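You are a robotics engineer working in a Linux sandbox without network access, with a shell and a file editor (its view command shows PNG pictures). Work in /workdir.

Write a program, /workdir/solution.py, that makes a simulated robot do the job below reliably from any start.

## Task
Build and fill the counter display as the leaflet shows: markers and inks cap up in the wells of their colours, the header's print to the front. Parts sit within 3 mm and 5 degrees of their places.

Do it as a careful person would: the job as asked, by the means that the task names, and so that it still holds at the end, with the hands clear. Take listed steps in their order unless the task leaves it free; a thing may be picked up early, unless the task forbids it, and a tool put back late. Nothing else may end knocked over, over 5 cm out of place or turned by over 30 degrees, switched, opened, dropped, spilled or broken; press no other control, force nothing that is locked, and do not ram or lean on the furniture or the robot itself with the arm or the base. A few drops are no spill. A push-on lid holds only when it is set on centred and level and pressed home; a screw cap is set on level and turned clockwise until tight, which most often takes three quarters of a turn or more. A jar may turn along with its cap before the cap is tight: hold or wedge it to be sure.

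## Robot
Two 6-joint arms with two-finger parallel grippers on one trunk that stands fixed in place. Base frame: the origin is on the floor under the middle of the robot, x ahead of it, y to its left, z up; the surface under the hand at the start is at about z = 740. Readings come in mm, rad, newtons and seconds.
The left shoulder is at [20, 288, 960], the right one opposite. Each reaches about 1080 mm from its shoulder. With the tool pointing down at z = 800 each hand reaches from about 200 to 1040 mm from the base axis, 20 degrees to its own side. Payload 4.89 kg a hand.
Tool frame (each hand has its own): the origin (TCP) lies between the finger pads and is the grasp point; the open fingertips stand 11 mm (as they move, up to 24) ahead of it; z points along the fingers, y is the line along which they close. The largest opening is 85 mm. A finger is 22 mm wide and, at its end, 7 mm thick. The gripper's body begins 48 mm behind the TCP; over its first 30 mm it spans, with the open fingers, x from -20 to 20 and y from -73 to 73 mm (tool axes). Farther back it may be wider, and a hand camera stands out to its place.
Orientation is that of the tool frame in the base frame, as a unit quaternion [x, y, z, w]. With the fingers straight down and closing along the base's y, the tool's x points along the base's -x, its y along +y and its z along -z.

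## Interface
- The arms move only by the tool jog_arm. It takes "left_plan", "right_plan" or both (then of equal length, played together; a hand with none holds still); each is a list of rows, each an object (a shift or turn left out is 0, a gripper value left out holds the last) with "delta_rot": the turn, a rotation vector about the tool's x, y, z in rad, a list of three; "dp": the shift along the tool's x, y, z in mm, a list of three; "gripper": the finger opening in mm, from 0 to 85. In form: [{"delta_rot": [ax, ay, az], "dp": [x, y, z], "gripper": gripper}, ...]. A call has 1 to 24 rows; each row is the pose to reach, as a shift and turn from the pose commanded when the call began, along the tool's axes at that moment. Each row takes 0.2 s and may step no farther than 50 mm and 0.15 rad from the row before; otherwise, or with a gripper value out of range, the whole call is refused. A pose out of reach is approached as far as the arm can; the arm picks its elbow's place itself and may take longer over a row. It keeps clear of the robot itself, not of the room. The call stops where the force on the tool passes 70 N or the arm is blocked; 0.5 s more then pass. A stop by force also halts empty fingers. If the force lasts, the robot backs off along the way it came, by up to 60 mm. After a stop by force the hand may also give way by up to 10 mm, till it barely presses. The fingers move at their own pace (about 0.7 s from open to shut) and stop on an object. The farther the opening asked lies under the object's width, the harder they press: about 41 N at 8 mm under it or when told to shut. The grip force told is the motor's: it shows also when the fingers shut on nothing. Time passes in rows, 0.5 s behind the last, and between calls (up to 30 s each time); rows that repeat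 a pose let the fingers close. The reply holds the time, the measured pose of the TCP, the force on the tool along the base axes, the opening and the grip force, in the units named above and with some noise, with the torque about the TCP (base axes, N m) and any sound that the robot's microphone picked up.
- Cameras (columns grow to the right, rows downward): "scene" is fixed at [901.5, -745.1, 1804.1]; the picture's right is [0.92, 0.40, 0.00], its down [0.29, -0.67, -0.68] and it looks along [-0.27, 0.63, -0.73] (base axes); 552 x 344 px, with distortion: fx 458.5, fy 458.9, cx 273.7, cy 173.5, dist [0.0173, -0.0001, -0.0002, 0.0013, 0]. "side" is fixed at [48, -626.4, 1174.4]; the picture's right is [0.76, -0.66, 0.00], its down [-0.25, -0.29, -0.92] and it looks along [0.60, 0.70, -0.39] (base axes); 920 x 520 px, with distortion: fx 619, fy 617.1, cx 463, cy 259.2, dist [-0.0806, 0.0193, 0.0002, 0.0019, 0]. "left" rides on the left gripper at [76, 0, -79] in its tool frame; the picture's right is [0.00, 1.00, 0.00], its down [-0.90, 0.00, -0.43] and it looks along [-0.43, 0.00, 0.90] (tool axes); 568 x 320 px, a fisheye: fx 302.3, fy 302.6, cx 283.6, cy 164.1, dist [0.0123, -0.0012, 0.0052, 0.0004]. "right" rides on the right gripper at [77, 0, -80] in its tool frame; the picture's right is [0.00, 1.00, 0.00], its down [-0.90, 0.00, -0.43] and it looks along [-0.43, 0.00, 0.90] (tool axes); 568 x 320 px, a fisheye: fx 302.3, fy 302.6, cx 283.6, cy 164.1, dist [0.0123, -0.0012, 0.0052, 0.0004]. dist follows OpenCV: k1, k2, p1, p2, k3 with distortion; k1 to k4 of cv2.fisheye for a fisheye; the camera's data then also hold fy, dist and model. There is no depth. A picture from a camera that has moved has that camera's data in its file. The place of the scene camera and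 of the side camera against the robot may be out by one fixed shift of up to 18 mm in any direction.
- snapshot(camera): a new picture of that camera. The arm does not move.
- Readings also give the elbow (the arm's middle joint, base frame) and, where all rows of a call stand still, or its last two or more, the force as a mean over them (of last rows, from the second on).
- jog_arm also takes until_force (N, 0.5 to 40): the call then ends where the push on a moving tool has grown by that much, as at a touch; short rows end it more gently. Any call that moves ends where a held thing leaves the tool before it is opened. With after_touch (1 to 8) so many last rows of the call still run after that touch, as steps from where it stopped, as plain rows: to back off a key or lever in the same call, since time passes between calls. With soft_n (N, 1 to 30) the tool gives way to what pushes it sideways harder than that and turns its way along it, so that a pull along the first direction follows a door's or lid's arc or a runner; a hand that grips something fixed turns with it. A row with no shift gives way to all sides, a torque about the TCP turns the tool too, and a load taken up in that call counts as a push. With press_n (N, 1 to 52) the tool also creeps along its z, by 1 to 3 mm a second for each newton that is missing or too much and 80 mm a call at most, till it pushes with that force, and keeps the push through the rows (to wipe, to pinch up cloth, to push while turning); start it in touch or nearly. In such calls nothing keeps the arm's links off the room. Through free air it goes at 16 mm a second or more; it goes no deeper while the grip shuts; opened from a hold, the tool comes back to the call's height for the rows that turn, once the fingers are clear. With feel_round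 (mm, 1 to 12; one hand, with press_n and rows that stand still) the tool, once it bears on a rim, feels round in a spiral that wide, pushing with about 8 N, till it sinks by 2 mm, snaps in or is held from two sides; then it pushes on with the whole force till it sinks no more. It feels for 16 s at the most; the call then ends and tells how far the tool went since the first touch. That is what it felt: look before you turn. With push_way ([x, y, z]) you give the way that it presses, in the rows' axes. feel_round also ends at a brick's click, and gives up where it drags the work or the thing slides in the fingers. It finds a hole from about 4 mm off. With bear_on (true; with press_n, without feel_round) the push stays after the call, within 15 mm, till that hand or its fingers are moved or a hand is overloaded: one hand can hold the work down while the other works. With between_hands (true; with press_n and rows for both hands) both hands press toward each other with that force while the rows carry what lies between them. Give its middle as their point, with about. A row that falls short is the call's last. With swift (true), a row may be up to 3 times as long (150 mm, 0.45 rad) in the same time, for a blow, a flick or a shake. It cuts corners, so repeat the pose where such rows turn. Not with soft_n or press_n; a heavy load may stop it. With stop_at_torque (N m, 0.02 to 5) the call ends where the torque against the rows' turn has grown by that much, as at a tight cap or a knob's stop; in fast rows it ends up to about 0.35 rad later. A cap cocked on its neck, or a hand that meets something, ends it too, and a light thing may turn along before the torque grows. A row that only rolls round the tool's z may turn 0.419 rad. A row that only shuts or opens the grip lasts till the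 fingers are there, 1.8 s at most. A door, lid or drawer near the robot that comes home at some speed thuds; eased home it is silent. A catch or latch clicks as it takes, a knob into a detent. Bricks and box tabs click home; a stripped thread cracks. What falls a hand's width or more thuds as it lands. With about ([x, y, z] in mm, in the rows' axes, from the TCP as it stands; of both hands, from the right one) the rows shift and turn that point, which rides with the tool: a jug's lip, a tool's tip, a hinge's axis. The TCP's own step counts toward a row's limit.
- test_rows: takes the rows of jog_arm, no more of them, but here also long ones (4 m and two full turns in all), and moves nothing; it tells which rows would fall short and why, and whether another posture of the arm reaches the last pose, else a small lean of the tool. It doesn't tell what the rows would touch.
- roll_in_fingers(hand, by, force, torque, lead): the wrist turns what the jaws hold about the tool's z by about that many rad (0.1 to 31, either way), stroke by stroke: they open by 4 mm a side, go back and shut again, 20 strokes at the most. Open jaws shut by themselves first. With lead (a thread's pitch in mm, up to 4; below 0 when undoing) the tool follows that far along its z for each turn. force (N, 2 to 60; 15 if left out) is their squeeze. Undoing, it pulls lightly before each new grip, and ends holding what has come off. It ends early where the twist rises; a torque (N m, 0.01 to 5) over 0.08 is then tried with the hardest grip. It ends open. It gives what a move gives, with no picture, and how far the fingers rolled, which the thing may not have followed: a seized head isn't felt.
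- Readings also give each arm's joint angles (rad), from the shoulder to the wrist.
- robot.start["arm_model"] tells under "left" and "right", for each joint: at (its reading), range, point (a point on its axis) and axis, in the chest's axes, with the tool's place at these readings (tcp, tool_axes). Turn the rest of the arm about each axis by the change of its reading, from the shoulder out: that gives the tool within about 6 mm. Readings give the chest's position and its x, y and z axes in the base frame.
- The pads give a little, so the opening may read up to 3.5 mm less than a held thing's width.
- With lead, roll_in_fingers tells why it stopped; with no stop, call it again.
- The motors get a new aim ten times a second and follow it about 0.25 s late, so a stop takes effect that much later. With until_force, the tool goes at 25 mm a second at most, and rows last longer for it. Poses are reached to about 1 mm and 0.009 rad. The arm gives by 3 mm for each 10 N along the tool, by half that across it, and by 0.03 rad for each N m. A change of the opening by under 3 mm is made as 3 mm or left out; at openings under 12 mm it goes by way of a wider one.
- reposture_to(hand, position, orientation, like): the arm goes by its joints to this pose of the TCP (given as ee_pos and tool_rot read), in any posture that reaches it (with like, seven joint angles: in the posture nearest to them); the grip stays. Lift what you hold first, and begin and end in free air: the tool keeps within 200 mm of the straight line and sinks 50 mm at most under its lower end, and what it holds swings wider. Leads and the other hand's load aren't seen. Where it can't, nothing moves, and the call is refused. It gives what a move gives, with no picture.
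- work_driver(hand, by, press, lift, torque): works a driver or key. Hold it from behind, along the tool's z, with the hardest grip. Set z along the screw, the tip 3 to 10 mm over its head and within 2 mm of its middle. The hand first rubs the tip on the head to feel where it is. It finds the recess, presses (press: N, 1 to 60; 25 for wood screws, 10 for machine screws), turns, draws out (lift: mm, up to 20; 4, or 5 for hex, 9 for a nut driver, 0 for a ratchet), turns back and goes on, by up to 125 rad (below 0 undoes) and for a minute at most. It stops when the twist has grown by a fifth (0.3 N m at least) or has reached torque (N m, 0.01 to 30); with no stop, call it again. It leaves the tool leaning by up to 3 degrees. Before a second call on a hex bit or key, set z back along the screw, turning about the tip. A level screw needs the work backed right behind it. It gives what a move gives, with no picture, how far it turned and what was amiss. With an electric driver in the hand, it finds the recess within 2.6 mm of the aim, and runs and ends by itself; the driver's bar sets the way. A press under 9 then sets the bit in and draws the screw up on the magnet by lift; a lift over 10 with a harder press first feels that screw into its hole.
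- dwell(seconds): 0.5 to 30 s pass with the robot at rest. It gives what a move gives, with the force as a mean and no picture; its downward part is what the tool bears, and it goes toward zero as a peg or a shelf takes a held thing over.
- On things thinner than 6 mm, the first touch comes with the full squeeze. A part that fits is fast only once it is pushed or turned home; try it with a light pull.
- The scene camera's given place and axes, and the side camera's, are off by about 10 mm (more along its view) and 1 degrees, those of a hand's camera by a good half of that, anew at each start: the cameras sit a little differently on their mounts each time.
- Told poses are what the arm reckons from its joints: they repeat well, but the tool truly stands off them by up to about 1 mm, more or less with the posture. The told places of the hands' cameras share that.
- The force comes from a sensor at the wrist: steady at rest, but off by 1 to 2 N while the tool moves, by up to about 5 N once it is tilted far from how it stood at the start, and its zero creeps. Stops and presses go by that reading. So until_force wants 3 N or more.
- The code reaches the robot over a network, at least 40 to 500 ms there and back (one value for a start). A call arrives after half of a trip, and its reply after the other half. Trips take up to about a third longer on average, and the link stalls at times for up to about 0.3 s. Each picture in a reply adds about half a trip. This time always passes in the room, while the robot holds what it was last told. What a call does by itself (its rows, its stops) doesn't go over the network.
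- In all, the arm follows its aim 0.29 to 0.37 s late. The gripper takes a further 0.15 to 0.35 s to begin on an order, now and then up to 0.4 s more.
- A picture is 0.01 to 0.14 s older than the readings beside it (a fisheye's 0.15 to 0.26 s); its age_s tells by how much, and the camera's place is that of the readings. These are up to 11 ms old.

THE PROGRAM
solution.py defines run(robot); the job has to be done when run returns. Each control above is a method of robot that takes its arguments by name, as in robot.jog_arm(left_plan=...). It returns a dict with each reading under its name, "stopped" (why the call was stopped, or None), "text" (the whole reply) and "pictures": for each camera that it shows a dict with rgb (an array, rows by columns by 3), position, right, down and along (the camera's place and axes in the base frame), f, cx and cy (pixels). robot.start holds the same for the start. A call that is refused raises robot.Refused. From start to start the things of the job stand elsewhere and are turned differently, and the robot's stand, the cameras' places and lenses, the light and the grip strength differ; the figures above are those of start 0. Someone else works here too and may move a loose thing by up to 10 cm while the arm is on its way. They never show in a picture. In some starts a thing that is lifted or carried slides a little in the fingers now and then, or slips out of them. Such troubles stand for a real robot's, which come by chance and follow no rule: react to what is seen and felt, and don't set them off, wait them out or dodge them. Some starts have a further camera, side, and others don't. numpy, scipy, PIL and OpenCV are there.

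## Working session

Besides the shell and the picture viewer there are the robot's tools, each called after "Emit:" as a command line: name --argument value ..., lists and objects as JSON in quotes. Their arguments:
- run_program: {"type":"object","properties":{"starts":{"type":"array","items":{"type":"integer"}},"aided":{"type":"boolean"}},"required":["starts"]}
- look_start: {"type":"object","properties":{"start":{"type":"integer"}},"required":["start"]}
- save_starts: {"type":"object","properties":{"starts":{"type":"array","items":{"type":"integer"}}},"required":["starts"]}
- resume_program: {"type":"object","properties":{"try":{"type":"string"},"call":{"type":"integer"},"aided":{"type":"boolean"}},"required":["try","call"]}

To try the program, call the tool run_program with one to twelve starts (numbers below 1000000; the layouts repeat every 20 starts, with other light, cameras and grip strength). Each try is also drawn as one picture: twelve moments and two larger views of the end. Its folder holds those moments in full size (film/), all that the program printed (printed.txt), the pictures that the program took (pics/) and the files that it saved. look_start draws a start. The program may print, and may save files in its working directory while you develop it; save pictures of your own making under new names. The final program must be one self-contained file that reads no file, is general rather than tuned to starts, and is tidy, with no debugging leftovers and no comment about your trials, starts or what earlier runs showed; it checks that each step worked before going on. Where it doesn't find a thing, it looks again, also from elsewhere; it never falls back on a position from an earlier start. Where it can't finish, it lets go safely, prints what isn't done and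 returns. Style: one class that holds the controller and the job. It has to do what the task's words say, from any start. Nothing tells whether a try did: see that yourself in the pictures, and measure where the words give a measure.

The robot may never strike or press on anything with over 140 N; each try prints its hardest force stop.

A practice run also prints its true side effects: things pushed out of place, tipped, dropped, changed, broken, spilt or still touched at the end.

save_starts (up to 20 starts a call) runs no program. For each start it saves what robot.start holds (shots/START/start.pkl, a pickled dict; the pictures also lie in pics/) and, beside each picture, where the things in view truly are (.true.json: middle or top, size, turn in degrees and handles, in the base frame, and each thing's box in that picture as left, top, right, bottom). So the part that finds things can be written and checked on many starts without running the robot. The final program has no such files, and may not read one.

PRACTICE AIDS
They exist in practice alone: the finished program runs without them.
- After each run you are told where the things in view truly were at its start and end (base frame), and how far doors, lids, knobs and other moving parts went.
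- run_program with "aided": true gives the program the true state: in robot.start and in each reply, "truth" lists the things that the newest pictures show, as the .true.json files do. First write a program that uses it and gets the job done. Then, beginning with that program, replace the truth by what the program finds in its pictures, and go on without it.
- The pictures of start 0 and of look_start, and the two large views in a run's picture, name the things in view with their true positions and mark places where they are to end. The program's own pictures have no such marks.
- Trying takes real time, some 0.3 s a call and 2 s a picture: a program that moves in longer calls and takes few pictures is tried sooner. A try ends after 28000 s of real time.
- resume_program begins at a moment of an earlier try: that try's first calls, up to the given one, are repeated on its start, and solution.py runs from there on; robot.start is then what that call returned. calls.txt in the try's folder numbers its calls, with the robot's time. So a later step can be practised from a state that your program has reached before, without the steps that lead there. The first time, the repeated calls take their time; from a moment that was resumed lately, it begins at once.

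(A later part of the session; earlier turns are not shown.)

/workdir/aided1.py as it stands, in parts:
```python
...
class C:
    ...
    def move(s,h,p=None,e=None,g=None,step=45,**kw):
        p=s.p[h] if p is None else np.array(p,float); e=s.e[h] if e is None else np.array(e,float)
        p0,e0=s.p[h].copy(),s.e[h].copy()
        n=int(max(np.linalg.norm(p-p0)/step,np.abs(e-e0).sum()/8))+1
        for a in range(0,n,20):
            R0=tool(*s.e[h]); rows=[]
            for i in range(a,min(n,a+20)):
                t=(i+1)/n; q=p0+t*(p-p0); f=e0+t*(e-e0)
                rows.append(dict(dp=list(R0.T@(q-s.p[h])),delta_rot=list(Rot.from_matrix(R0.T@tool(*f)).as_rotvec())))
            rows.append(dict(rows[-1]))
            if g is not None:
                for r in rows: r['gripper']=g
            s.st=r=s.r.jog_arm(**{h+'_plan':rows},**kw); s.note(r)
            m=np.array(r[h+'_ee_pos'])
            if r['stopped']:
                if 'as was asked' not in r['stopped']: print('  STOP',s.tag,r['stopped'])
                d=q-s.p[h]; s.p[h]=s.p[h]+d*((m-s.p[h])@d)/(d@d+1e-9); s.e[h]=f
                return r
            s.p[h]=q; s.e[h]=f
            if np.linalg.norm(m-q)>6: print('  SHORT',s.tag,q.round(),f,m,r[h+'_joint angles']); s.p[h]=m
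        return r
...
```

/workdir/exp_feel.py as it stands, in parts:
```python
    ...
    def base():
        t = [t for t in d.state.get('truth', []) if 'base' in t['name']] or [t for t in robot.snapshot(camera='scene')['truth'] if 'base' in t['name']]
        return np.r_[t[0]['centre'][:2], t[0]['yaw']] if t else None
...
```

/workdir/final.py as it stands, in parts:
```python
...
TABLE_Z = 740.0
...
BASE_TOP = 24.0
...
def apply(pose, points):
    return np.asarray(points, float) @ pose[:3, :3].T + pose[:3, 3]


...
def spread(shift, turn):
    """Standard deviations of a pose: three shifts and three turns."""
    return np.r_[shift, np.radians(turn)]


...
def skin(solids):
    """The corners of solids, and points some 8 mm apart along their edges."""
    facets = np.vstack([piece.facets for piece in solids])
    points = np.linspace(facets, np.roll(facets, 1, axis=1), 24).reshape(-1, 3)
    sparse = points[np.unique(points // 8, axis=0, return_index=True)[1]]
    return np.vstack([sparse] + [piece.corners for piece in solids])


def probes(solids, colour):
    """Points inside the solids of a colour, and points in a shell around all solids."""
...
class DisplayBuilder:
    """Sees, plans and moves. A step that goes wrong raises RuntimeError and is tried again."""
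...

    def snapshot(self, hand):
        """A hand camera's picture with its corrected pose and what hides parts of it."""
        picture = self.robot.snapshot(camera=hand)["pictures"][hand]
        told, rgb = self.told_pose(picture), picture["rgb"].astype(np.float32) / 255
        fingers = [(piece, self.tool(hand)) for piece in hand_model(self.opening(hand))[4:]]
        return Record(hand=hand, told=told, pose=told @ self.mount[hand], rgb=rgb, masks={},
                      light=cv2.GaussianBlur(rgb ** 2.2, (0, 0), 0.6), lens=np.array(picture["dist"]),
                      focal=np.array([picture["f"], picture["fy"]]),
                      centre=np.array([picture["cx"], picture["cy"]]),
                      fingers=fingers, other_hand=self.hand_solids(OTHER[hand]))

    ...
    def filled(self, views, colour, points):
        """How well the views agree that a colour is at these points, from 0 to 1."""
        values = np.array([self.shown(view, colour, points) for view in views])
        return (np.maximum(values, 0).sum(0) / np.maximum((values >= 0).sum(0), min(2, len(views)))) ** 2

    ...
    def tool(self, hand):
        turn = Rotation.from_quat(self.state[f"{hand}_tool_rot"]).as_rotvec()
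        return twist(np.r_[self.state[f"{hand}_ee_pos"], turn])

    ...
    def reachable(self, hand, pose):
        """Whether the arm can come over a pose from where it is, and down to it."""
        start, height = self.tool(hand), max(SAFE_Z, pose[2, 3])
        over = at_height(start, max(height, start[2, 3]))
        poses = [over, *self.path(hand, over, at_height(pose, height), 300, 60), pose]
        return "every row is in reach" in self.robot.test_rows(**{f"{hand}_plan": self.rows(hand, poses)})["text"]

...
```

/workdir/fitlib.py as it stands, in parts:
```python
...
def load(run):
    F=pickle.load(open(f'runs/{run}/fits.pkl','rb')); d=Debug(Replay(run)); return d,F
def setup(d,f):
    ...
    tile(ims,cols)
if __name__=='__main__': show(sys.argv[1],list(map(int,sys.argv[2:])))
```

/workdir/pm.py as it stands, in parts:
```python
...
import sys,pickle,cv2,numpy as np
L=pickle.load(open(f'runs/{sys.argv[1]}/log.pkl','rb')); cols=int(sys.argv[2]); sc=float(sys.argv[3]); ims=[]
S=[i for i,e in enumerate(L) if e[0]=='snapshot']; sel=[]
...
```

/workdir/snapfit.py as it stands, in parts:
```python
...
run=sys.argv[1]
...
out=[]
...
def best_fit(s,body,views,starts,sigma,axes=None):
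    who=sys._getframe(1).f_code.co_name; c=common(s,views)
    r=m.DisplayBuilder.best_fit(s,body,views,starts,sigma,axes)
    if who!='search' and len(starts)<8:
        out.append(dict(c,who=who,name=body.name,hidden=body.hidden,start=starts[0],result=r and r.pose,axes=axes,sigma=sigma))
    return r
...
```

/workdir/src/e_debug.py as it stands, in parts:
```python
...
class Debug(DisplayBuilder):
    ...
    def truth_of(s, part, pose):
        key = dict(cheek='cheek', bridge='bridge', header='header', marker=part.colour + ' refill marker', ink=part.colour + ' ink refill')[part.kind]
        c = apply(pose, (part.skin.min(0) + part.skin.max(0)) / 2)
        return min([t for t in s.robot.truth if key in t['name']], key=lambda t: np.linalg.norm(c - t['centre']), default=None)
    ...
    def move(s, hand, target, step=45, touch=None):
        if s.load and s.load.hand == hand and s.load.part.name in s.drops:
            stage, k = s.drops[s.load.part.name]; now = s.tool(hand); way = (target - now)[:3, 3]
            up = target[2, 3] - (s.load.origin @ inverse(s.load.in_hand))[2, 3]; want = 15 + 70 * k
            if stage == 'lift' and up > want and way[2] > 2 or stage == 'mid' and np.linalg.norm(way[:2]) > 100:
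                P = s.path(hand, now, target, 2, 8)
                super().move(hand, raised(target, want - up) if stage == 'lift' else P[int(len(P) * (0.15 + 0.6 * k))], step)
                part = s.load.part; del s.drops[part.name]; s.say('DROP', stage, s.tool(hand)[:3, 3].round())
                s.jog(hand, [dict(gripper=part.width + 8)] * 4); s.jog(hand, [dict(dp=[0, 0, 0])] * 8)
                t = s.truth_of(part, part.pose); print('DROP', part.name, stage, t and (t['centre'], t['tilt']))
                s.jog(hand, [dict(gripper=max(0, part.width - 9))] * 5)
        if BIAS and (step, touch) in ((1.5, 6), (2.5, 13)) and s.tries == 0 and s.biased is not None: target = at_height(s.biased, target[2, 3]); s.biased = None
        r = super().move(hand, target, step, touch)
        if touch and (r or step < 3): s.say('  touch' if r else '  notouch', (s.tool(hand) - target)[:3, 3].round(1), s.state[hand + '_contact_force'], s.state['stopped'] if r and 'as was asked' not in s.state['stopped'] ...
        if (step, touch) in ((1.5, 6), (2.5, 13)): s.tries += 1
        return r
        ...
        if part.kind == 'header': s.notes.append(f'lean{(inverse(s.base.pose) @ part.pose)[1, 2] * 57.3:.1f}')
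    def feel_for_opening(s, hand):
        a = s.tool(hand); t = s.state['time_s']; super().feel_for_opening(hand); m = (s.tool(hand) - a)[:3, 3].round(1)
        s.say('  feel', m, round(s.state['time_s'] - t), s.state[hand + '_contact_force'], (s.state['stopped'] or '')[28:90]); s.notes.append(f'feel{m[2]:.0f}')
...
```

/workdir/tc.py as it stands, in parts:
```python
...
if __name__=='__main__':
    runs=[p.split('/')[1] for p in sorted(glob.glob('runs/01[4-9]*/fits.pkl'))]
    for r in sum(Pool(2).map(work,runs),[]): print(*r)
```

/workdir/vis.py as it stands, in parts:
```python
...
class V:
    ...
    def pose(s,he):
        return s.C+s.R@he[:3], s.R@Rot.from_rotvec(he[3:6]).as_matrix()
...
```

View /workdir/m.png

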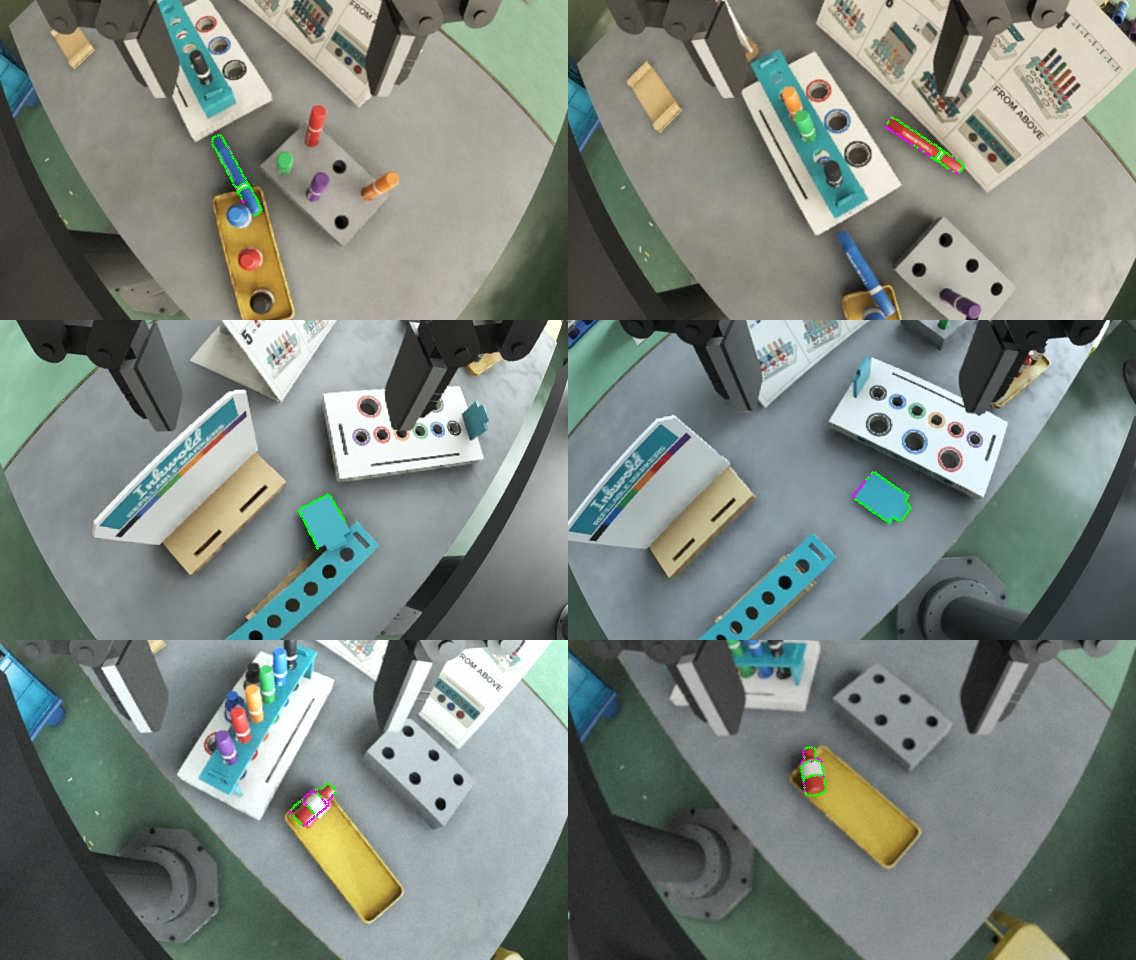

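Emit:
run_program --starts '[116,119,129,131,133,138]' --aided true

```text
start 116: the program ran to its end; ended at 563 s after 308 calls; force stops 0; side effects: none; picture: runs/016_start116/film.png
truly, at the start (base frame, mm): white display base middle [544.0, 8.0, 752.0], turned 75.0 degrees; teal side cheek middle [520.0, 345.0, 783.0], turned -90.0 degrees; teal side cheek middle [520.0, 255.0, 783.0], turned -90.0 degrees; printed header board middle [568.0, 300.0, 844.0], turned -90.0 degrees; teal marker bridge middle [380.0, 305.0, 759.0], turned -90.0 degrees; black refill marker middle [563.0, -290.0, 811.0], turned -90.0 degrees; blue refill marker middle [508.0, -345.0, 811.0], turned -90.0 degrees; green refill marker middle [508.0, -235.0, 811.0], turned -90.0 degrees; orange refill marker middle [563.0, -345.0, 811.0], turned -90.0 degrees; red refill marker middle [563.0, -235.0, 811.0], turned -90.0 degrees; purple refill marker middle [508.0, -290.0, 811.0], turned -90.0 degrees; black ink refill middle [356.0, -344.0, 777.0], turned -120.0 degrees; blue ink refill middle [416.0, -240.0, 777.0], turned -120.0 degrees; red ink refill middle [386.0, -292.0, 777.0], turned -120.0 degrees; leaflet middle [779.0, -41.0, 873.0], turned -94.0 degrees; ink bottle tray middle [386.0, -292.0, 746.0], turned -120.0 degrees
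truly, at the end (base frame, mm): white display base middle [544.0, 8.0, 752.0], turned 75.0 degrees; teal side cheek middle [563.0, 120.0, 785.0], turned -15.0 degrees; teal side cheek middle [506.0, -100.0, 785.0], turned 165.0 degrees; printed header board middle [568.0, 300.0, 844.0], turned -90.0 degrees; teal marker bridge middle [441.0, 230.0, 743.0], turned -107.0 degrees; black refill marker middle [563.0, -290.0, 811.0], turned -90.0 degrees; blue refill marker middle [508.0, -345.0, 811.0], turned -90.0 degrees; green refill marker middle [508.0, -235.0, 811.0], turned -90.0 degrees; orange refill marker middle [563.0, -345.0, 811.0], turned -90.0 degrees; red refill marker middle [563.0, -235.0, 811.0], turned -90.0 degrees; purple refill marker middle [508.0, -290.0, 811.0], turned -90.0 degrees; black ink refill middle [356.0, -344.0, 777.0], turned -120.0 degrees; blue ink refill middle [416.0, -240.0, 777.0], turned -120.0 degrees; red ink refill middle [386.0, -292.0, 777.0], turned -120.0 degrees; ink bottle tray middle [386.0, -292.0, 746.0], turned -120.0 degrees
first cheek tries 1 push3
DROP bridge mid ([441.0, 230.0, 743.0], 0)
bridge: it slipped out of the fingers
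bridge: the fingers met something
bridge: the fingers met something
bridge: the fingers met something
bridge: the fingers met something
bridge: the fingers met something
Stopped: the bridge could not be put in
Not done: bridge, black marker, blue marker, green marker, orange marker, red marker, purple marker, black ink, blue ink, red ink, header

start 119: the program ran to its end; ended at 1626 s after 920 calls; force stops 0; side effects: none; picture: runs/016_start119/film.png
truly, at the start (base frame, mm): white display base middle [378.0, -47.0, 752.0], turned 52.0 degrees; teal side cheek middle [470.0, 295.0, 783.0], turned -90.0 degrees; teal side cheek middle [470.0, 205.0, 783.0], turned -90.0 degrees; printed header board middle [518.0, 250.0, 844.0], turned -90.0 degrees; teal marker bridge middle [330.0, 255.0, 759.0], turned -90.0 degrees; black refill marker middle [513.0, -340.0, 811.0], turned -90.0 degrees; blue refill marker middle [458.0, -395.0, 811.0], turned -90.0 degrees; green refill marker middle [458.0, -285.0, 811.0], turned -90.0 degrees; orange refill marker middle [513.0, -395.0, 811.0], turned -90.0 degrees; red refill marker middle [513.0, -285.0, 811.0], turned -90.0 degrees; purple refill marker middle [458.0, -340.0, 811.0], turned -90.0 degrees; black ink refill middle [337.0, -429.0, 777.0], turned -104.0 degrees; blue ink refill middle [366.0, -313.0, 777.0], turned -104.0 degrees; red ink refill middle [352.0, -371.0, 777.0], turned -104.0 degrees; leaflet middle [704.0, -114.0, 873.0], turned -75.0 degrees; ink bottle tray middle [352.0, -371.0, 746.0], turned -104.0 degrees
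truly, at the end (base frame, mm): white display base middle [378.0, -47.0, 752.0], turned 52.0 degrees; teal side cheek middle [440.0, 49.0, 785.0], turned -38.0 degrees; teal side cheek middle [300.0, -131.0, 785.0], turned -38.0 degrees; printed header board middle [333.0, -12.0, 846.0], turned 52.0 degrees; teal marker bridge middle [370.0, -41.0, 815.0], turned -128.0 degrees; black refill marker middle [318.0, -108.0, 813.0], turned -7.0 degrees; blue refill marker middle [339.0, -81.0, 813.0], turned -8.0 degrees; green refill marker middle [360.0, -56.0, 813.0], turned -97.0 degrees; orange refill marker middle [380.0, -28.0, 813.0], turned -39.0 degrees; red refill marker middle [481.0, -200.0, 749.0], turned 136.0 degrees; purple refill marker middle [422.0, 26.0, 813.0], turned -50.0 degrees; black ink refill middle [349.0, -232.0, 755.0], turned 49.0 degrees; blue ink refill middle [409.0, -71.0, 779.0], turned 53.0 degrees; red ink refill middle [446.0, -23.0, 779.0], turned 93.0 degrees; ink bottle tray middle [352.0, -371.0, 746.0], turned -104.0 degrees
DROP first cheek mid ([406.0, -14.0, 767.0], 90)
first cheek: it slipped out of the fingers
first cheek tries 1 standup
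bridge tries 1 slid4
black marker tries 1 slid-3
DROP red marker mid ([486.0, -207.0, 749.0], 90)
red marker: it slipped out of the fingers
red marker: it can't be turned upright
red marker: the right arm fell short (stopped in row 11 (right hand): the arm was blocked (forearm on something outside); the commanded pose is now the measured one)
red marker: it can't be turned upright
red marker: it can't be turned upright
red marker: the right arm fell short (stopped in row 12 (right hand): the arm was blocked (forearm on something outside); the commanded pose is now the measured one)
GAVE UP red marker
DROP purple marker mid ([440.0, -154.0, 808.0], 0)
purple marker: it slipped out of the fingers
DROP black ink mid ([349.0, -232.0, 755.0], 90)
black ink: it slipped out of the fingers
header tries 1 slid30 lean0.4
Not done: red marker

start 129: the program ran to its end; ended at 355 s after 211 calls; force stops 0; side effects: none; picture: runs/016_start129/film.png
truly, at the start (base frame, mm): white display base middle [425.0, 29.0, 752.0], turned 75.0 degrees; teal side cheek middle [520.0, 395.0, 783.0], turned -90.0 degrees; teal side cheek middle [520.0, 305.0, 783.0], turned -90.0 degrees; printed header board middle [568.0, 350.0, 844.0], turned -90.0 degrees; teal marker bridge middle [380.0, 355.0, 759.0], turned -90.0 degrees; black refill marker middle [562.0, -240.0, 811.0], turned -90.0 degrees; blue refill marker middle [507.0, -295.0, 811.0], turned -90.0 degrees; green refill marker middle [507.0, -185.0, 811.0], turned -90.0 degrees; orange refill marker middle [562.0, -295.0, 811.0], turned -90.0 degrees; red refill marker middle [562.0, -185.0, 811.0], turned -90.0 degrees; purple refill marker middle [507.0, -240.0, 811.0], turned -90.0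 degrees; black ink refill middle [407.0, -325.0, 777.0], turned -67.0 degrees; blue ink refill middle [361.0, -214.0, 777.0], turned -67.0 degrees; red ink refill middle [384.0, -269.0, 777.0], turned -67.0 degrees; leaflet middle [767.0, -38.0, 873.0], turned -92.0 degrees; ink bottle tray middle [384.0, -269.0, 746.0], turned -67.0 degrees
truly, at the end (base frame, mm): white display base middle [425.0, 29.0, 752.0], turned 75.0 degrees; teal side cheek middle [444.0, 142.0, 785.0], turned 165.0 degrees; teal side cheek middle [385.0, -78.0, 785.0], turned 165.0 degrees; printed header board middle [568.0, 350.0, 844.0], turned -90.0 degrees; teal marker bridge middle [386.0, 207.0, 743.0], turned -171.0 degrees; black refill marker middle [562.0, -240.0, 811.0], turned -90.0 degrees; blue refill marker middle [507.0, -295.0, 811.0], turned -90.0 degrees; green refill marker middle [507.0, -185.0, 811.0], turned -90.0 degrees; orange refill marker middle [562.0, -295.0, 811.0], turned -90.0 degrees; red refill marker middle [562.0, -185.0, 811.0], turned -90.0 degrees; purple refill marker middle [507.0, -240.0, 811.0], turned -90.0 degrees; black ink refill middle [407.0, -325.0, 777.0], turned -67.0 degrees; blue ink refill middle [361.0, -214.0, 777.0], turned -67.0 degrees; red ink refill middle [384.0, -269.0, 777.0], turned -67.0 degrees; ink bottle tray middle [384.0, -269.0, 746.0], turned -67.0 degrees
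DROP bridge mid ([386.0, 207.0, 743.0], 0)
bridge: it slipped out of the fingers
bridge: there is no room to take it
bridge: there is no room to take it
bridge: there is no room to take it
bridge: there is no room to take it
bridge: there is no room to take it
Stopped: the bridge could not be put in
Not done: bridge, black marker, blue marker, green marker, orange marker, red marker, purple marker, black ink, blue ink, red ink, header

start 131: the program ran to its end; ended at 393 s after 227 calls; force stops 0; side effects: display cheek is still touched; picture: runs/016_start131/film.png
truly, at the start (base frame, mm): white display base middle [589.0, 18.0, 752.0], turned -86.0 degrees; teal side cheek middle [620.0, 345.0, 783.0], turned -90.0 degrees; teal side cheek middle [620.0, 255.0, 783.0], turned -90.0 degrees; printed header board middle [668.0, 300.0, 844.0], turned -90.0 degrees; teal marker bridge middle [480.0, 305.0, 759.0], turned -90.0 degrees; black refill marker middle [663.0, -290.0, 811.0], turned -90.0 degrees; blue refill marker middle [608.0, -345.0, 811.0], turned -90.0 degrees; green refill marker middle [608.0, -235.0, 811.0], turned -90.0 degrees; orange refill marker middle [663.0, -345.0, 811.0], turned -90.0 degrees; red refill marker middle [663.0, -235.0, 811.0], turned -90.0 degrees; purple refill marker middle [608.0, -290.0, 811.0], turned -90.0 degrees; black ink refill middle [481.0, -310.0, 777.0], turned -80.0 degrees; blue ink refill middle [461.0, -192.0, 777.0], turned -80.0 degrees; red ink refill middle [471.0, -251.0, 777.0], turned -80.0 degrees; leaflet middle [851.0, 57.0, 873.0], turned -78.0 degrees; ink bottle tray middle [471.0, -251.0, 746.0], turned -80.0 degrees
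truly, at the end (base frame, mm): white display base middle [589.0, 18.0, 752.0], turned -86.0 degrees; teal side cheek middle [591.0, 133.0, 785.0], turned -176.0 degrees; teal side cheek middle [378.0, -430.0, 1057.0], turned -90.0 degrees; printed header board middle [668.0, 300.0, 844.0], turned -90.0 degrees; teal marker bridge middle [480.0, 305.0, 759.0], turned -90.0 degrees; black refill marker middle [663.0, -290.0, 811.0], turned -90.0 degrees; blue refill marker middle [608.0, -345.0, 811.0], turned -90.0 degrees; green refill marker middle [608.0, -235.0, 811.0], turned -90.0 degrees; orange refill marker middle [663.0, -345.0, 811.0], turned -90.0 degrees; red refill marker middle [663.0, -235.0, 811.0], turned -90.0 degrees; purple refill marker middle [608.0, -290.0, 811.0], turned -90.0 degrees; black ink refill middle [481.0, -310.0, 777.0], turned -80.0 degrees; blue ink refill middle [461.0, -192.0, 777.0], turned -80.0 degrees; red ink refill middle [471.0, -251.0, 777.0], turned -80.0 degrees; ink bottle tray middle [471.0, -251.0, 746.0], turned -80.0 degrees
DROP second cheek mid ([564.0, -20.0, 767.0], 90)
second cheek: it slipped out of the fingers
second cheek: it can't be turned upright
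second cheek: the left arm fell short (out of reach)
second cheek: the left arm fell short (out of reach)
second cheek: the left arm fell short (out of reach)
second cheek: the left arm fell short (out of reach)
Stopped: the second cheek could not be put in
While clearing the hands: the left arm fell short (out of reach)
While clearing the hands: the left arm fell short (out of reach)
Not done: second cheek, bridge, black marker, blue marker, green marker, orange marker, red marker, purple marker, black ink, blue ink, red ink, header

start 133: the program ran to its end; ended at 2094 s after 1148 calls; force stops 0; side effects: none; picture: runs/016_start133/film.png
truly, at the start (base frame, mm): white display base middle [528.0, -33.0, 752.0], turned -5.0 degrees; teal side cheek middle [620.0, 395.0, 783.0], turned -90.0 degrees; teal side cheek middle [620.0, 305.0, 783.0], turned -90.0 degrees; printed header board middle [668.0, 350.0, 844.0], turned -90.0 degrees; teal marker bridge middle [480.0, 355.0, 759.0], turned -90.0 degrees; black refill marker middle [662.0, -240.0, 811.0], turned -90.0 degrees; blue refill marker middle [607.0, -295.0, 811.0], turned -90.0 degrees; green refill marker middle [607.0, -185.0, 811.0], turned -90.0 degrees; orange refill marker middle [662.0, -295.0, 811.0], turned -90.0 degrees; red refill marker middle [662.0, -185.0, 811.0], turned -90.0 degrees; purple refill marker middle [607.0, -240.0, 811.0], turned -90.0 degrees; black ink refill middle [527.0, -328.0, 777.0], turned -75.0 degrees; blue ink refill middle [495.0, -212.0, 777.0], turned -75.0 degrees; red ink refill middle [511.0, -270.0, 777.0], turned -75.0 degrees; ink bottle tray middle [511.0, -270.0, 746.0], turned -75.0 degrees; leaflet middle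 [806.0, 136.0, 873.0], turned -87.0 degrees
truly, at the end (base frame, mm): white display base middle [511.0, -51.0, 752.0], turned -12.0 degrees; teal side cheek middle [402.0, -16.0, 785.0], turned -102.0 degrees; teal side cheek middle [625.0, -65.0, 785.0], turned -102.0 degrees; printed header board middle [523.0, 6.0, 846.0], turned -12.0 degrees; teal marker bridge middle [513.0, -40.0, 815.0], turned 168.0 degrees; black refill marker middle [430.0, -23.0, 813.0], turned -102.0 degrees; blue refill marker middle [463.0, -30.0, 813.0], turned -44.0 degrees; green refill marker middle [502.0, -138.0, 757.0], turned 51.0 degrees; orange refill marker middle [530.0, -44.0, 813.0], turned -68.0 degrees; red refill marker middle [564.0, -52.0, 813.0], turned -95.0 degrees; purple refill marker middle [563.0, -205.0, 749.0], turned 175.0 degrees; black ink refill middle [445.0, -76.0, 779.0], turned 33.0 degrees; blue ink refill middle [503.0, -90.0, 779.0], turned -6.0 degrees; red ink refill middle [561.0, -101.0, 779.0], turned -23.0 degrees; ink bottle tray middle [509.0, -270.0, 746.0], turned -74.0 degrees
DROP second cheek mid ([676.0, 59.0, 743.0], 90)
second cheek: it slipped out of the fingers
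second cheek tries 1 standup
DROP green marker mid ([568.0, -136.0, 765.0], 75)
green marker: it slipped out of the fingers
green marker: it can't be turned upright
green marker: it can't be turned upright
green marker: it can't be turned upright
green marker: it can't be turned upright
green marker: it can't be turned upright
GAVE UP green marker
DROP purple marker mid ([520.0, -183.0, 767.0], 104)
purple marker: it slipped out of the fingers
purple marker: it can't be turned upright
purple marker: it can't be turned upright
purple marker: it can't be turned upright
purple marker: the fingers met something
purple marker: it can't be turned upright
GAVE UP purple marker
DROP red ink mid ([510.0, -238.0, 760.0], 88)
red ink: it slipped out of the fingers
red ink: the fingers met something
red ink: the fingers met something
red ink tries 5 standup standup standup feel-17 feel-0 slid3 feel0
header tries 1 lean1.0
Not done: green marker, purple marker

start 138: the program ran to its end; ended at 435 s after 249 calls; force stops 0; side effects: none; picture: runs/016_start138/film.png
truly, at the start (base frame, mm): white display base middle [452.0, 64.0, 752.0], turned -18.0 degrees; teal side cheek middle [470.0, 395.0, 783.0], turned -90.0 degrees; teal side cheek middle [470.0, 305.0, 783.0], turned -90.0 degrees; printed header board middle [518.0, 350.0, 844.0], turned -90.0 degrees; teal marker bridge middle [330.0, 355.0, 759.0], turned -90.0 degrees; black refill marker middle [512.0, -240.0, 811.0], turned -90.0 degrees; blue refill marker middle [457.0, -295.0, 811.0], turned -90.0 degrees; green refill marker middle [457.0, -185.0, 811.0], turned -90.0 degrees; orange refill marker middle [512.0, -295.0, 811.0], turned -90.0 degrees; red refill marker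 middle [512.0, -185.0, 811.0], turned -90.0 degrees; purple refill marker middle [457.0, -240.0, 811.0], turned -90.0 degrees; black ink refill middle [375.0, -221.0, 777.0], turned -64.0 degrees; blue ink refill middle [322.0, -113.0, 777.0], turned -64.0 degrees; red ink refill middle [348.0, -167.0, 777.0], turned -64.0 degrees; leaflet middle [732.0, -7.0, 873.0], turned -92.0 degrees; ink bottle tray middle [348.0, -167.0, 746.0], turned -64.0 degrees
truly, at the end (base frame, mm): white display base middle [452.0, 64.0, 752.0], turned -18.0 degrees; teal side cheek middle [328.0, -27.0, 743.0], turned 108.0 degrees; teal side cheek middle [470.0, 305.0, 783.0], turned -90.0 degrees; printed header board middle [518.0, 350.0, 844.0], turned -90.0 degrees; teal marker bridge middle [330.0, 355.0, 759.0], turned -90.0 degrees; black refill marker middle [512.0, -240.0, 811.0], turned -90.0 degrees; blue refill marker middle [457.0, -295.0, 811.0], turned -90.0 degrees; green refill marker middle [457.0, -185.0, 811.0], turned -90.0 degrees; orange refill marker middle [512.0, -295.0, 811.0], turned -90.0 degrees; red refill marker middle [512.0, -185.0, 811.0], turned -90.0 degrees; purple refill marker middle [457.0, -240.0, 811.0], turned -90.0 degrees; black ink refill middle [375.0, -223.0, 777.0], turned -63.0 degrees; blue ink refill middle [320.0, -116.0, 777.0], turned -63.0 degrees; red ink refill middle [347.0, -170.0, 777.0], turned -63.0 degrees; ink bottle tray middle [348.0, -170.0, 746.0], turned -63.0 degrees
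DROP first cheek mid ([470.0, 305.0, 783.0], 0)
first cheek: it slipped out of the fingers
first cheek: it can't be turned upright
first cheek: the other hand can't take it over
first cheek: it slipped out of the fingers
first cheek: the fingers met something
first cheek: the fingers met something
Stopped: the first cheek could not be put in
Not done: first cheek, second cheek, bridge, black marker, blue marker, green marker, orange marker, red marker, purple marker, black ink, blue ink, red ink, header
```

```bash
cd /workdir && cat > calls.py <<'EOF'
"""calls.py RUN a b: the calls in a range."""
import pickle,sys,numpy as np
from scipy.spatial.transform import Rotation as R
np.set_printoptions(suppress=True,linewidth=200)
L=pickle.load(open(f'runs/{sys.argv[1]}/log.pkl','rb'))
for i in range(int(sys.argv[2]),min(len(L),int(sys.argv[3]))):
    n,kw,r=L[i]; h='left' if 'left_plan' in kw or kw.get('hand')=='left' else 'right'
    if n=='test_rows': print(i,'test',h,len(kw[h+'_plan']),r.get('text','')[:330].replace('\n',' | '))
    elif n!='snapshot':
        y,ro,p=R.from_matrix(R.from_quat(r[h+'_tool_rot']).as_matrix()@np.diag([-1,1,-1])).as_euler('ZXY',degrees=True)
        print(i,h,len(kw.get(h+'_plan',[])),np.round(r[h+'_ee_pos']),np.round([y,p,ro]),r[h+'_opening'],np.round(r[h+'_joint angles'],1),np.round(r[h+'_contact_force']),(r['stopped'] or '')[:90])
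EOF
awk '/INSTALL red marker/,/INSTALL purple/' runs/016_start119/trace.txt | grep -v "search\|base \|follow\|confirm" | cut -c1-110 | head -40
```

```text
[393 597s] INSTALL red marker
[395 597s]   grasp right [ 512. -283.  860.   -1.   -0.    0.]
[410 618s]   push [-0.3  0.6  0. ]
[412 621s]    measure_grip red marker 1 0.89 118 err [-0.2  1.2 -0.9] tilt 0.3/0
[412 621s]    measure_grip red marker 11 0.91 121 err [-0.1  1.2 -1.1] tilt 0.3/0
[412 621s]    slide 0.4 [  0.1   0.9 116.8] y 0.81
[415 626s] DROP mid [ 430.  -74. 1032.]
[418 632s] CLEAR
[432 645s]   grasp right [ 523. -169.  765.   46.    0.    0.]
[448 687s]   push [ 0.1  0.3 -0.2]
[452 690s] CLEAR
[454 698s]   touch [-0.3  0.8  3.8] [0.7, 0.0, -1.3] 
[473 718s]   grasp right [ 508. -183.  765.   45.    0.    0.]
[489 762s]   push [-0.2  0.2 -0.4]
[494 775s] CLEAR
[505 826s]   touch [0.3 0.1 4.2] [0.6, 0.1, -0.9] 
[524 846s]   grasp right [ 490. -194.  766.   45.    0.    0.]
[537 884s]   push [ 0.1  0.  -0.1]
[541 886s] CLEAR
[543 894s]   touch [-0.   0.8  3.8] [1.0, -0.1, -1.3] 
[562 915s]   grasp right [ 477. -208.  766.   46.    0.    0.]
[574 948s]   push [ 0.  -0.1  0.1]
[578 951s] CLEAR
[580 959s]   touch [0.1 0.1 3.9] [1.4, -0.3, -0.9] 
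[599 979s]   grasp right [ 517. -163.  765.   46.    0.    0.]
[612 1016s]   push [0.1 0.  0.1]
[617 1030s] CLEAR
[628 1080s]   touch [0.1 0.5 4. ] [0.3, -0.3, -1.2] 
[636 1091s] INSTALL purple marker
```

```bash
cd /workdir && python calls.py 016_start119 447 453; python calls.py 016_start119 488 498; echo; grep -n "CLEAR\|grasp" runs/016_start131/trace.txt | tail -9 | cut -c1-90;  grep -n "CLEAR\|grasp" runs/016_start133/trace.txt | sed -n 8,12p | cut -c1-90
```

```text
447 right 1 [ 523. -171.  765.] [45.  1. -0.] 17.1 [ 0.2  0.5  0.   2.1  2.6  1.6 -0.5] [ 1. -0. -1.] 
448 right 10 [ 522. -171.  804.] [45.  1. -0.] 17.1 [ 0.2  0.4  0.   2.1  2.5  1.6 -0.5] [ 0. -0. -2.] 
449 test right 6 right hand would fall short: row 5, 6 (row 5: joint 6 at its end (1 is at the shoulder); short by 5.0 mm and 0.07 rad; another posture of the arm reaches the last pose)
450 test right 7 right hand would fall short: row 6, 7 (row 6: joint 6 at its end (1 is at the shoulder); short by 4.0 mm and 0.087 rad; another posture of the arm reaches the last pose)
451 test right 7 right hand would fall short: row 6, 7 (row 6: joint 6 at its end (1 is at the shoulder); short by 9.0 mm and 0.14 rad; another posture of the arm reaches the last pose)
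452 right 21 [ 523. -171.  775.] [45.  1. -0.] 17.1 [ 0.2  0.5  0.   2.1  2.5  1.6 -0.5] [ 0. -0. -2.] 
488 right 1 [ 508. -184.  765.] [45.  0.  0.] 17.1 [ 0.2  0.5  0.   2.1  2.6  1.6 -0.6] [ 1.  0. -2.] 
489 right 10 [ 508. -184.  805.] [45.  0.  0.] 17.1 [ 0.2  0.4  0.   2.1  2.5  1.6 -0.6] [ 1.  0. -2.] 
490 test right 6 every row is in reach
491 right 9 [ 508. -183. 1020.] [45.  0.  0.] 17.1 [ 0.2  0.   0.   1.8  1.9  1.6 -0.6] [ 1.  0. -2.] 
492 right 21 [ 477.  -21. 1020.] [-55.  60.   0.] 17.1 [0.2 0.3 0.  1.7 1.4 0.7 0.8] [ 2.  0. -2.] 
493 right 11 [ 460.   50. 1022.] [-99.  86.   0.] 17.1 [0.2 0.6 0.  2.1 4.1 0.4 3. ] [ 2. -3. -2.] stopped in row 11 (right hand): the arm was blocked (forearm on something outside); the co
494 right 21 [ 493. -111. 1022.] [-0. 27.  0.] 17.1 [0.3 0.3 0.  1.5 1.3 1.4 0.3] [ 1.  2. -3.] 
495 right 10 [ 508. -183. 1021.] [45.  1. -0.] 17.1 [ 0.2  0.   0.   1.8  1.9  1.6 -0.6] [ 0.  0. -2.] 
496 right 21 [ 508. -183.  991.] [45.  1. -0.] 17.1 [ 0.2  0.1  0.   1.9  2.   1.6 -0.6] [ 1.  0. -2.] 
497 right 21 [ 508. -183.  962.] [45.  1. -0.] 17.1 [ 0.2  0.1  0.   1.9  2.   1.6 -0.6] [ 1.  0. -2.] 

64:[128 208s] CLEAR
77:[142 224s]   grasp left [586. -13. 786.  20.   0.   0.]
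82:[160 267s] CLEAR
93:[180 294s]   grasp left [586. -13. 785.  21.   0.   0.]
98:[200 347s]   grasp right [ 465.  -79. 1059.  107.  -12.   -2.]
102:[221 382s] CLEAR
103:[222 383s] CLEAR
104:[223 384s] CLEAR
105:[224 386s] CLEAR
143:[277 482s]   grasp right [ 606. -295.  860.  -45.   -0.    0.]
165:[310 541s]   grasp right [ 606. -185.  860.   45.    0.    0.]
174:[328 573s] CLEAR
184:[342 588s]   grasp right [582. -95. 791.  69.   0.   0.]
189:[366 634s] CLEAR
```

```bash
cd /workdir && python - <<'EOF'
import pickle,numpy as np
L=pickle.load(open('runs/016_start119/log.pkl','rb')); m=L[0][2]['arm_model']
import json; print(json.dumps(m['right'],default=lambda x:np.round(x,1).tolist())[:1800])
EOF
```

```text
{"at": [-0.35919, -0.29496, 0.0, 2.06333, 1.76819, 1.57027, -0.35884], "range": [[-2.96706, 2.96706], [-1.65806, 1.95477], [0.0, 0.0], [0.03491, 2.86234], [-1.15192, 4.76475], [-2.96706, 2.96706], [-3.05433, 3.05433]], "point": [[60.0, -420.0, 0.0], [108.5, -290.8, 0.0], [108.5, -290.8, 0.0], [-53.2, -370.0, 406.6], [306.7, -505.1, 329.7], [351.3, -386.2, 329.7], [444.9, -421.3, 229.7]], "axis": [[0.0, 0.0, 1.0], [0.3514, 0.9362, 0.0], [0.0, 0.0, 0.0], [0.3514, 0.9362, 0.0], [-0.3514, -0.9362, 0.0], [-0.9362, 0.3514, 0.0002], [0.0, 0.0005, -1.0]], "slides": [false, false, false, false, false, false, false], "tcp": [444.9, -421.2, 87.6], "tool_axes": [[-1.0, 0.0002, 0.0], [0.0002, 1.0, 0.0005], [0.0, 0.0005, -1.0]]}
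```

```bash
cd /workdir && python calls.py 016_start131 195 199;  python calls.py 016_start131 216 223; echo; python calls.py 016_start133 362 366 | cut -c1-200; for s in 116 129; do awk '/DROP/,0' runs/016_start$s/trace.txt | grep -v "base \|confirm" | cut -c1-110 | awk '/CLEAR/{n++} n<2' | tail -8; done; echo; awk '/INSTALL black ink/,/DONE black/' runs/016_start119/trace.txt | tail -5 | cut -c1-120; awk '/DROP/,0' runs/016_start138/trace.txt | grep -v "base \|confirm\|search" | cut -c1-110 | sed -n 9,45p
```

```text
195 left 21 [ 472.  -55. 1019.] [97. 82. -0.] 49.9 [0.3 0.6 0.  2.1 3.9 0.4 2.8] [-0.  2.  2.] 
196 left 3 [ 462.  -59. 1020.] [103.  87.  -0.] 49.9 [0.3 0.6 0.  2.1 4.3 0.5 3.1] [-1.  1.  2.] 
197 left 2 [ 460.  -59. 1020.] [105.  88.  -2.] 49.9 [0.3 0.7 0.  2.2 4.3 0.6 3.1] [-1.  2.  2.] 
198 test right 5 every row is in reach
216 left 1 [ 461.  -59. 1020.] [105.  88.  -1.] 64.0 [0.3 0.7 0.  2.1 4.3 0.6 3.1] [-1.  1.  2.] 
217 left 1 [ 461.  -59. 1020.] [105.  88.  -1.] 64.0 [0.3 0.7 0.  2.1 4.3 0.6 3.1] [-1.  2.  3.] 
218 left 10 [ 429.   56. 1020.] [105.  89.  -0.] 64.0 [-0.   0.6  0.   2.4  4.5  0.3  3.1] [-1.  2.  2.] 
219 left 3 [ 429.   58. 1080.] [105.  89.  -0.] 64.0 [-0.   0.4  0.   2.4  4.3  0.2  3.1] [-1.  2.  3.] 
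220 left 21 [ 426.   76. 1079.] [100.  86.  -0.] 64.0 [-0.1  0.2  0.   2.5  3.5  0.1  2.4] [-0.  2.  2.] 
221 left 21 [ 426.   79. 1079.] [99. 85. -0.] 64.0 [-0.1  0.1  0.   2.5  3.3  0.1  2.2] [-0.  1.  2.] 
222 left 21 [ 425.   80. 1079.] [99. 84. -0.] 64.0 [-0.1  0.   0.   2.5  3.1  0.1  2.1] [-0.  1.  2.] 

362 right 10 [582. -94. 831.] [70. -1. -1.] 18.3 [ 0.3  0.5  0.   1.8  2.3  1.6 -0.9] [-0.  1. -0.] 
363 test right 7 right hand would fall short: row 6, 7 (row 6: the arm can't take that pose from this posture; short by 28.0 mm and 0.576 rad; another posture of the arm reaches the last pose)
364 test right 6 right hand would fall short: row 5, 6 (row 5: joint 6 at its end (1 is at the shoulder); short by 20.0 mm and 0.332 rad; another posture of the arm reaches the last pose)
365 test right 8 right hand would fall short: row 7, 8 (row 7: joint 6 at its end (1 is at the shoulder); short by 19.0 mm and 0.506 rad; another posture of the arm reaches the last pose)
[182 273s]    search bridge 1 0.86 474 err [ 1.7 -1.4  0.5] tilt 9.2/0
[182 273s]    search bridge 20 0.47 277 err [-4.7  3.2 19.3] tilt 5.5/0
[182 273s]    search bridge 1 0.55 316 err [-3.2  1.9 14.5] tilt 6.8/0
[182 273s]    search bridge 1 0.64 359 err [-1.6  0.3  9.1] tilt 7.9/0
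[184 273s]   grasp left [442. 229. 763.  73.   0.  -2.]
[188 297s]    follow bridge 1 0.92 761 err [ 1.  -1.  -1.3] tilt 1.7/0
[192 312s]    follow bridge 1 0.94 1030 err [ 0.4 -0.5 -0.5] tilt 1.4/0
[194 316s]   touch [-0.4  0.1 10. ] [0.5, -0.2, 1.5] 
[175 246s]    search bridge 1 0.98 586 err [-2.4  0.3  0.3] tilt 1.0/0
[175 246s]    search bridge 1 0.98 586 err [-2.1  0.2 -0.6] tilt 0.3/0
[175 246s]    search bridge 20 0.44 270 err [-9.3  0.7 20.7] tilt 6.1/0
[175 246s]    search bridge 1 0.48 293 err [-7.6  0.6 16.7] tilt 5.2/0
[175 246s]    search bridge 1 0.63 386 err [-5.6  0.5 10.8] tilt 3.8/0
[175 246s]    search bridge 20 0.47 305 err [-4.3  2.4 29.4] tilt 12.8/0
[175 246s]    search bridge 1 0.51 332 err [-4.8  2.2 27.7] tilt 14.9/0
[175 246s]    search bridge 1 0.51 331 err [-4.7  2.1 26.5] tilt 14.5/0

[777 1414s]    base right 1.0 354 [377.  -45.6 739.9] 52.7
[777 1414s]    base right 1.0 231 [377.1 -45.7 740. ] 52.5
[777 1414s]    confirm black ink 1 0.46 45 err [ 22.9 113.8  22. ] tilt 0.8/90
[777 1414s]    confirm black ink 2 0.43 54 err [ 18.7 108.6  41.2] tilt 2.5/90
[777 1414s] DONE black ink 0 [-0.3  0.1 -2.1] [-0.627  0.513]
[129 193s]   touch [ 0.5 -0.7 15.2] [0.3, 0.3, 0.7] 
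[132 198s]   touch [ 0.1 -0.6 14.2] [-0.5, 0.6, 0.4] 
[135 203s]   touch [ 0.3 -0.4  3.7] [0.1, 0.1, 0.7] 
[154 224s]   grasp left [ 317.  -41.  763. -116.    0.    0.]
[158 244s]    follow first cheek 1 0.85 170 err [1.9 0.2 1.7] tilt 87.5/90
[163 259s]    follow first cheek 1 0.78 242 err [1.7 0.4 1.4] tilt 88.5/90
[166 263s]    follow first cheek 1 0.75 274 err [ 1.4 -0.1  1.5] tilt 89.4/90
[168 266s]   push [ 0.1 -0.1  0.3]
[183 282s] CLEAR
[192 315s] CLEAR
[206 332s]   grasp left [309. -34. 763.  18.   0.   0.]
[210 349s]    follow first cheek 1 0.91 178 err [ 2.3 -0.4 -0.7] tilt 94.9/90
[217 366s]    follow first cheek 1 0.85 240 err [ 2.2 -0.2 -0.7] tilt 93.7/90
[219 370s]   touch [ 0.3 -0.9  5.6] [-0.8, 1.4, 2.9] 
[219 370s] CLEAR
[233 386s]   grasp left [308. -34. 764.  18.   0.   0.]
[237 404s]    follow first cheek 1 0.9 174 err [ 1.9 -0.3  0.2] tilt 94.7/90
[242 418s]    follow first cheek 1 0.91 251 err [ 2.2  0.1 -0.1] tilt 93.8/90
[245 424s]   touch [ 0.2 -1.2  5.6] [-0.7, 0.6, 3.0] 
[245 424s] CLEAR
```

```bash
cd /workdir && echo 016_start119 016_start133 | xargs -n1 -P2 python snapfit.py | grep start; cat > tc2.py <<'EOF'
"""Share and colour fill of the seated hypothesis, for parts that are in place and parts that are not."""
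from fitlib import *
import glob
from multiprocessing import Pool
def work(run):
    d,F=load(run); seen=set(); out=[]
    for f in F:
        if f['who']!='confirm' or f['n'] in seen: continue
        seen.add(f['n']); p0,V=setup(d,f); wide=max(f['idx'])-min(f['idx'])>0 and np.linalg.norm((V[0].pose-V[1].pose)[:2,3])>20
        for p in (d.parts if wide else [p0]):
            if p.kind=='header' and p is not p0: continue
            p0,V=setup(d,f); p.hidden=0; goal=d.base.pose@p.goal; t=d.truth_of(p,goal)
            c=apply(goal,(p.skin.min(0)+p.skin.max(0))/2); true=bool(t and np.linalg.norm(c-t['centre'])<6)
            if not true and f['placed'][d.parts.index(p)]: continue
            r=DisplayBuilder.best_fit(d,p,V,[goal],spread((0.8,0.8,3),(1.5,1.5,0.7)))
            P=apply(goal,p.probes[0]); P=P[P[:,2]>TABLE_Z+BASE_TOP+4]
            fill=d.filled(V,p.colour,P).mean()
            out.append((run[4:],f['n'],p.name,wide,true,r.share if r else 0,r.count if r else 0,fill))
    return out
if __name__=='__main__':
    runs=[p.split('/')[1] for p in sorted(glob.glob('runs/01[4-9]*/fits.pkl'))]
    R=sum(Pool(2).map(work,runs),[]); pickle.dump(R,open('tc2.pkl','wb'))
    for name in sorted({r[2] for r in R}):
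        s=name.ljust(14)
        for wide,true in ((0,1),(1,1),(1,0)):
            Q=np.array([r[5:] for r in R if r[2]==name and r[3]==wide and r[4]==true])
            if len(Q): s+=f" | w{wide}t{true} n{len(Q)} sh{np.percentile(Q[:,0],[0,10,50] if true else [50,90,100])} fill{np.percentile(Q[:,2],[0,10,50] if true else [50,90,100])}"
        print(s)
EOF
python tc2.py
```

```text
016_start133 251
016_start119 219
black ink      | w0t1 n14 sh[0.6  0.64 0.76] fill[0.68 0.77 0.82] | w1t1 n9 sh[0. 0. 0.] fill[0.06 0.07 0.14] | w1t0 n59 sh[0.   0.   0.51] fill[0.12 0.5  0.65]
black marker   | w0t1 n17 sh[0.74 0.76 0.82] fill[0.38 0.4  0.52] | w1t1 n56 sh[0.   0.   0.86] fill[0.   0.03 0.41] | w1t0 n12 sh[0. 0. 0.] fill[0.03 0.2  0.24]
blue ink       | w0t1 n15 sh[0.8  0.8  0.86] fill[0.84 0.87 0.92] | w1t1 n9 sh[0.  0.  0.9] fill[0.03 0.08 0.56] | w1t0 n59 sh[0. 0. 0.] fill[0.02 0.12 0.18]
blue marker    | w0t1 n16 sh[0.53 0.56 0.65] fill[0.37 0.42 0.51] | w1t1 n42 sh[0.   0.61 0.73] fill[0.04 0.07 0.36] | w1t0 n26 sh[0. 0. 0.] fill[0.   0.05 0.06]
bridge         | w0t1 n17 sh[0.61 0.67 0.74] fill[0.21 0.26 0.45] | w1t1 n56 sh[0.68 0.75 0.83] fill[0.11 0.33 0.52] | w1t0 n12 sh[0. 0. 0.] fill[0.04 0.12 0.17]
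first cheek    | w0t1 n18 sh[0.67 0.74 0.88] fill[0.95 0.97 1.  ] | w1t1 n67 sh[0. 0. 0.] fill[0.01 0.24 0.82] | w1t0 n1 sh[0. 0. 0.] fill[0. 0. 0.]
green marker   | w0t1 n16 sh[0.58 0.63 0.75] fill[0.34 0.35 0.43] | w1t1 n35 sh[0.   0.74 0.79] fill[0.05 0.11 0.35] | w1t0 n33 sh[0. 0. 0.] fill[0.   0.01 0.03]
header         | w0t1 n22 sh[0.   0.   0.54] fill[0. 0. 0.]
orange marker  | w0t1 n17 sh[0.62 0.64 0.85] fill[0.34 0.39 0.46] | w1t1 n42 sh[0.   0.75 0.86] fill[0.08 0.14 0.24] | w1t0 n26 sh[0. 0. 0.] fill[0.02 0.08 0.12]
purple marker  | w0t1 n14 sh[0.66 0.7  0.83] fill[0.19 0.25 0.41] | w1t1 n13 sh[0.75 0.78 0.81] fill[0.05 0.1  0.34] | w1t0 n55 sh[0. 0. 0.] fill[0. 0. 0.]
red ink        | w0t1 n15 sh[0.64 0.72 0.84] fill[0.77 0.92 0.99] | w1t0 n68 sh[0. 0. 0.] fill[0.03 0.12 0.16]
red marker     | w0t1 n15 sh[0.71 0.72 0.86] fill[0.33 0.4  0.5 ] | w1t1 n24 sh[0.77 0.8  0.87] fill[0.16 0.16 0.34] | w1t0 n44 sh[0. 0. 0.] fill[0.   0.07 0.1 ]
second cheek   | w0t1 n17 sh[0.77 0.8  0.89] fill[0.95 0.96 0.99] | w1t1 n57 sh[0. 0. 0.] fill[0.05 0.32 0.88] | w1t0 n11 sh[0. 0. 0.] fill[0. 0. 0.]
```

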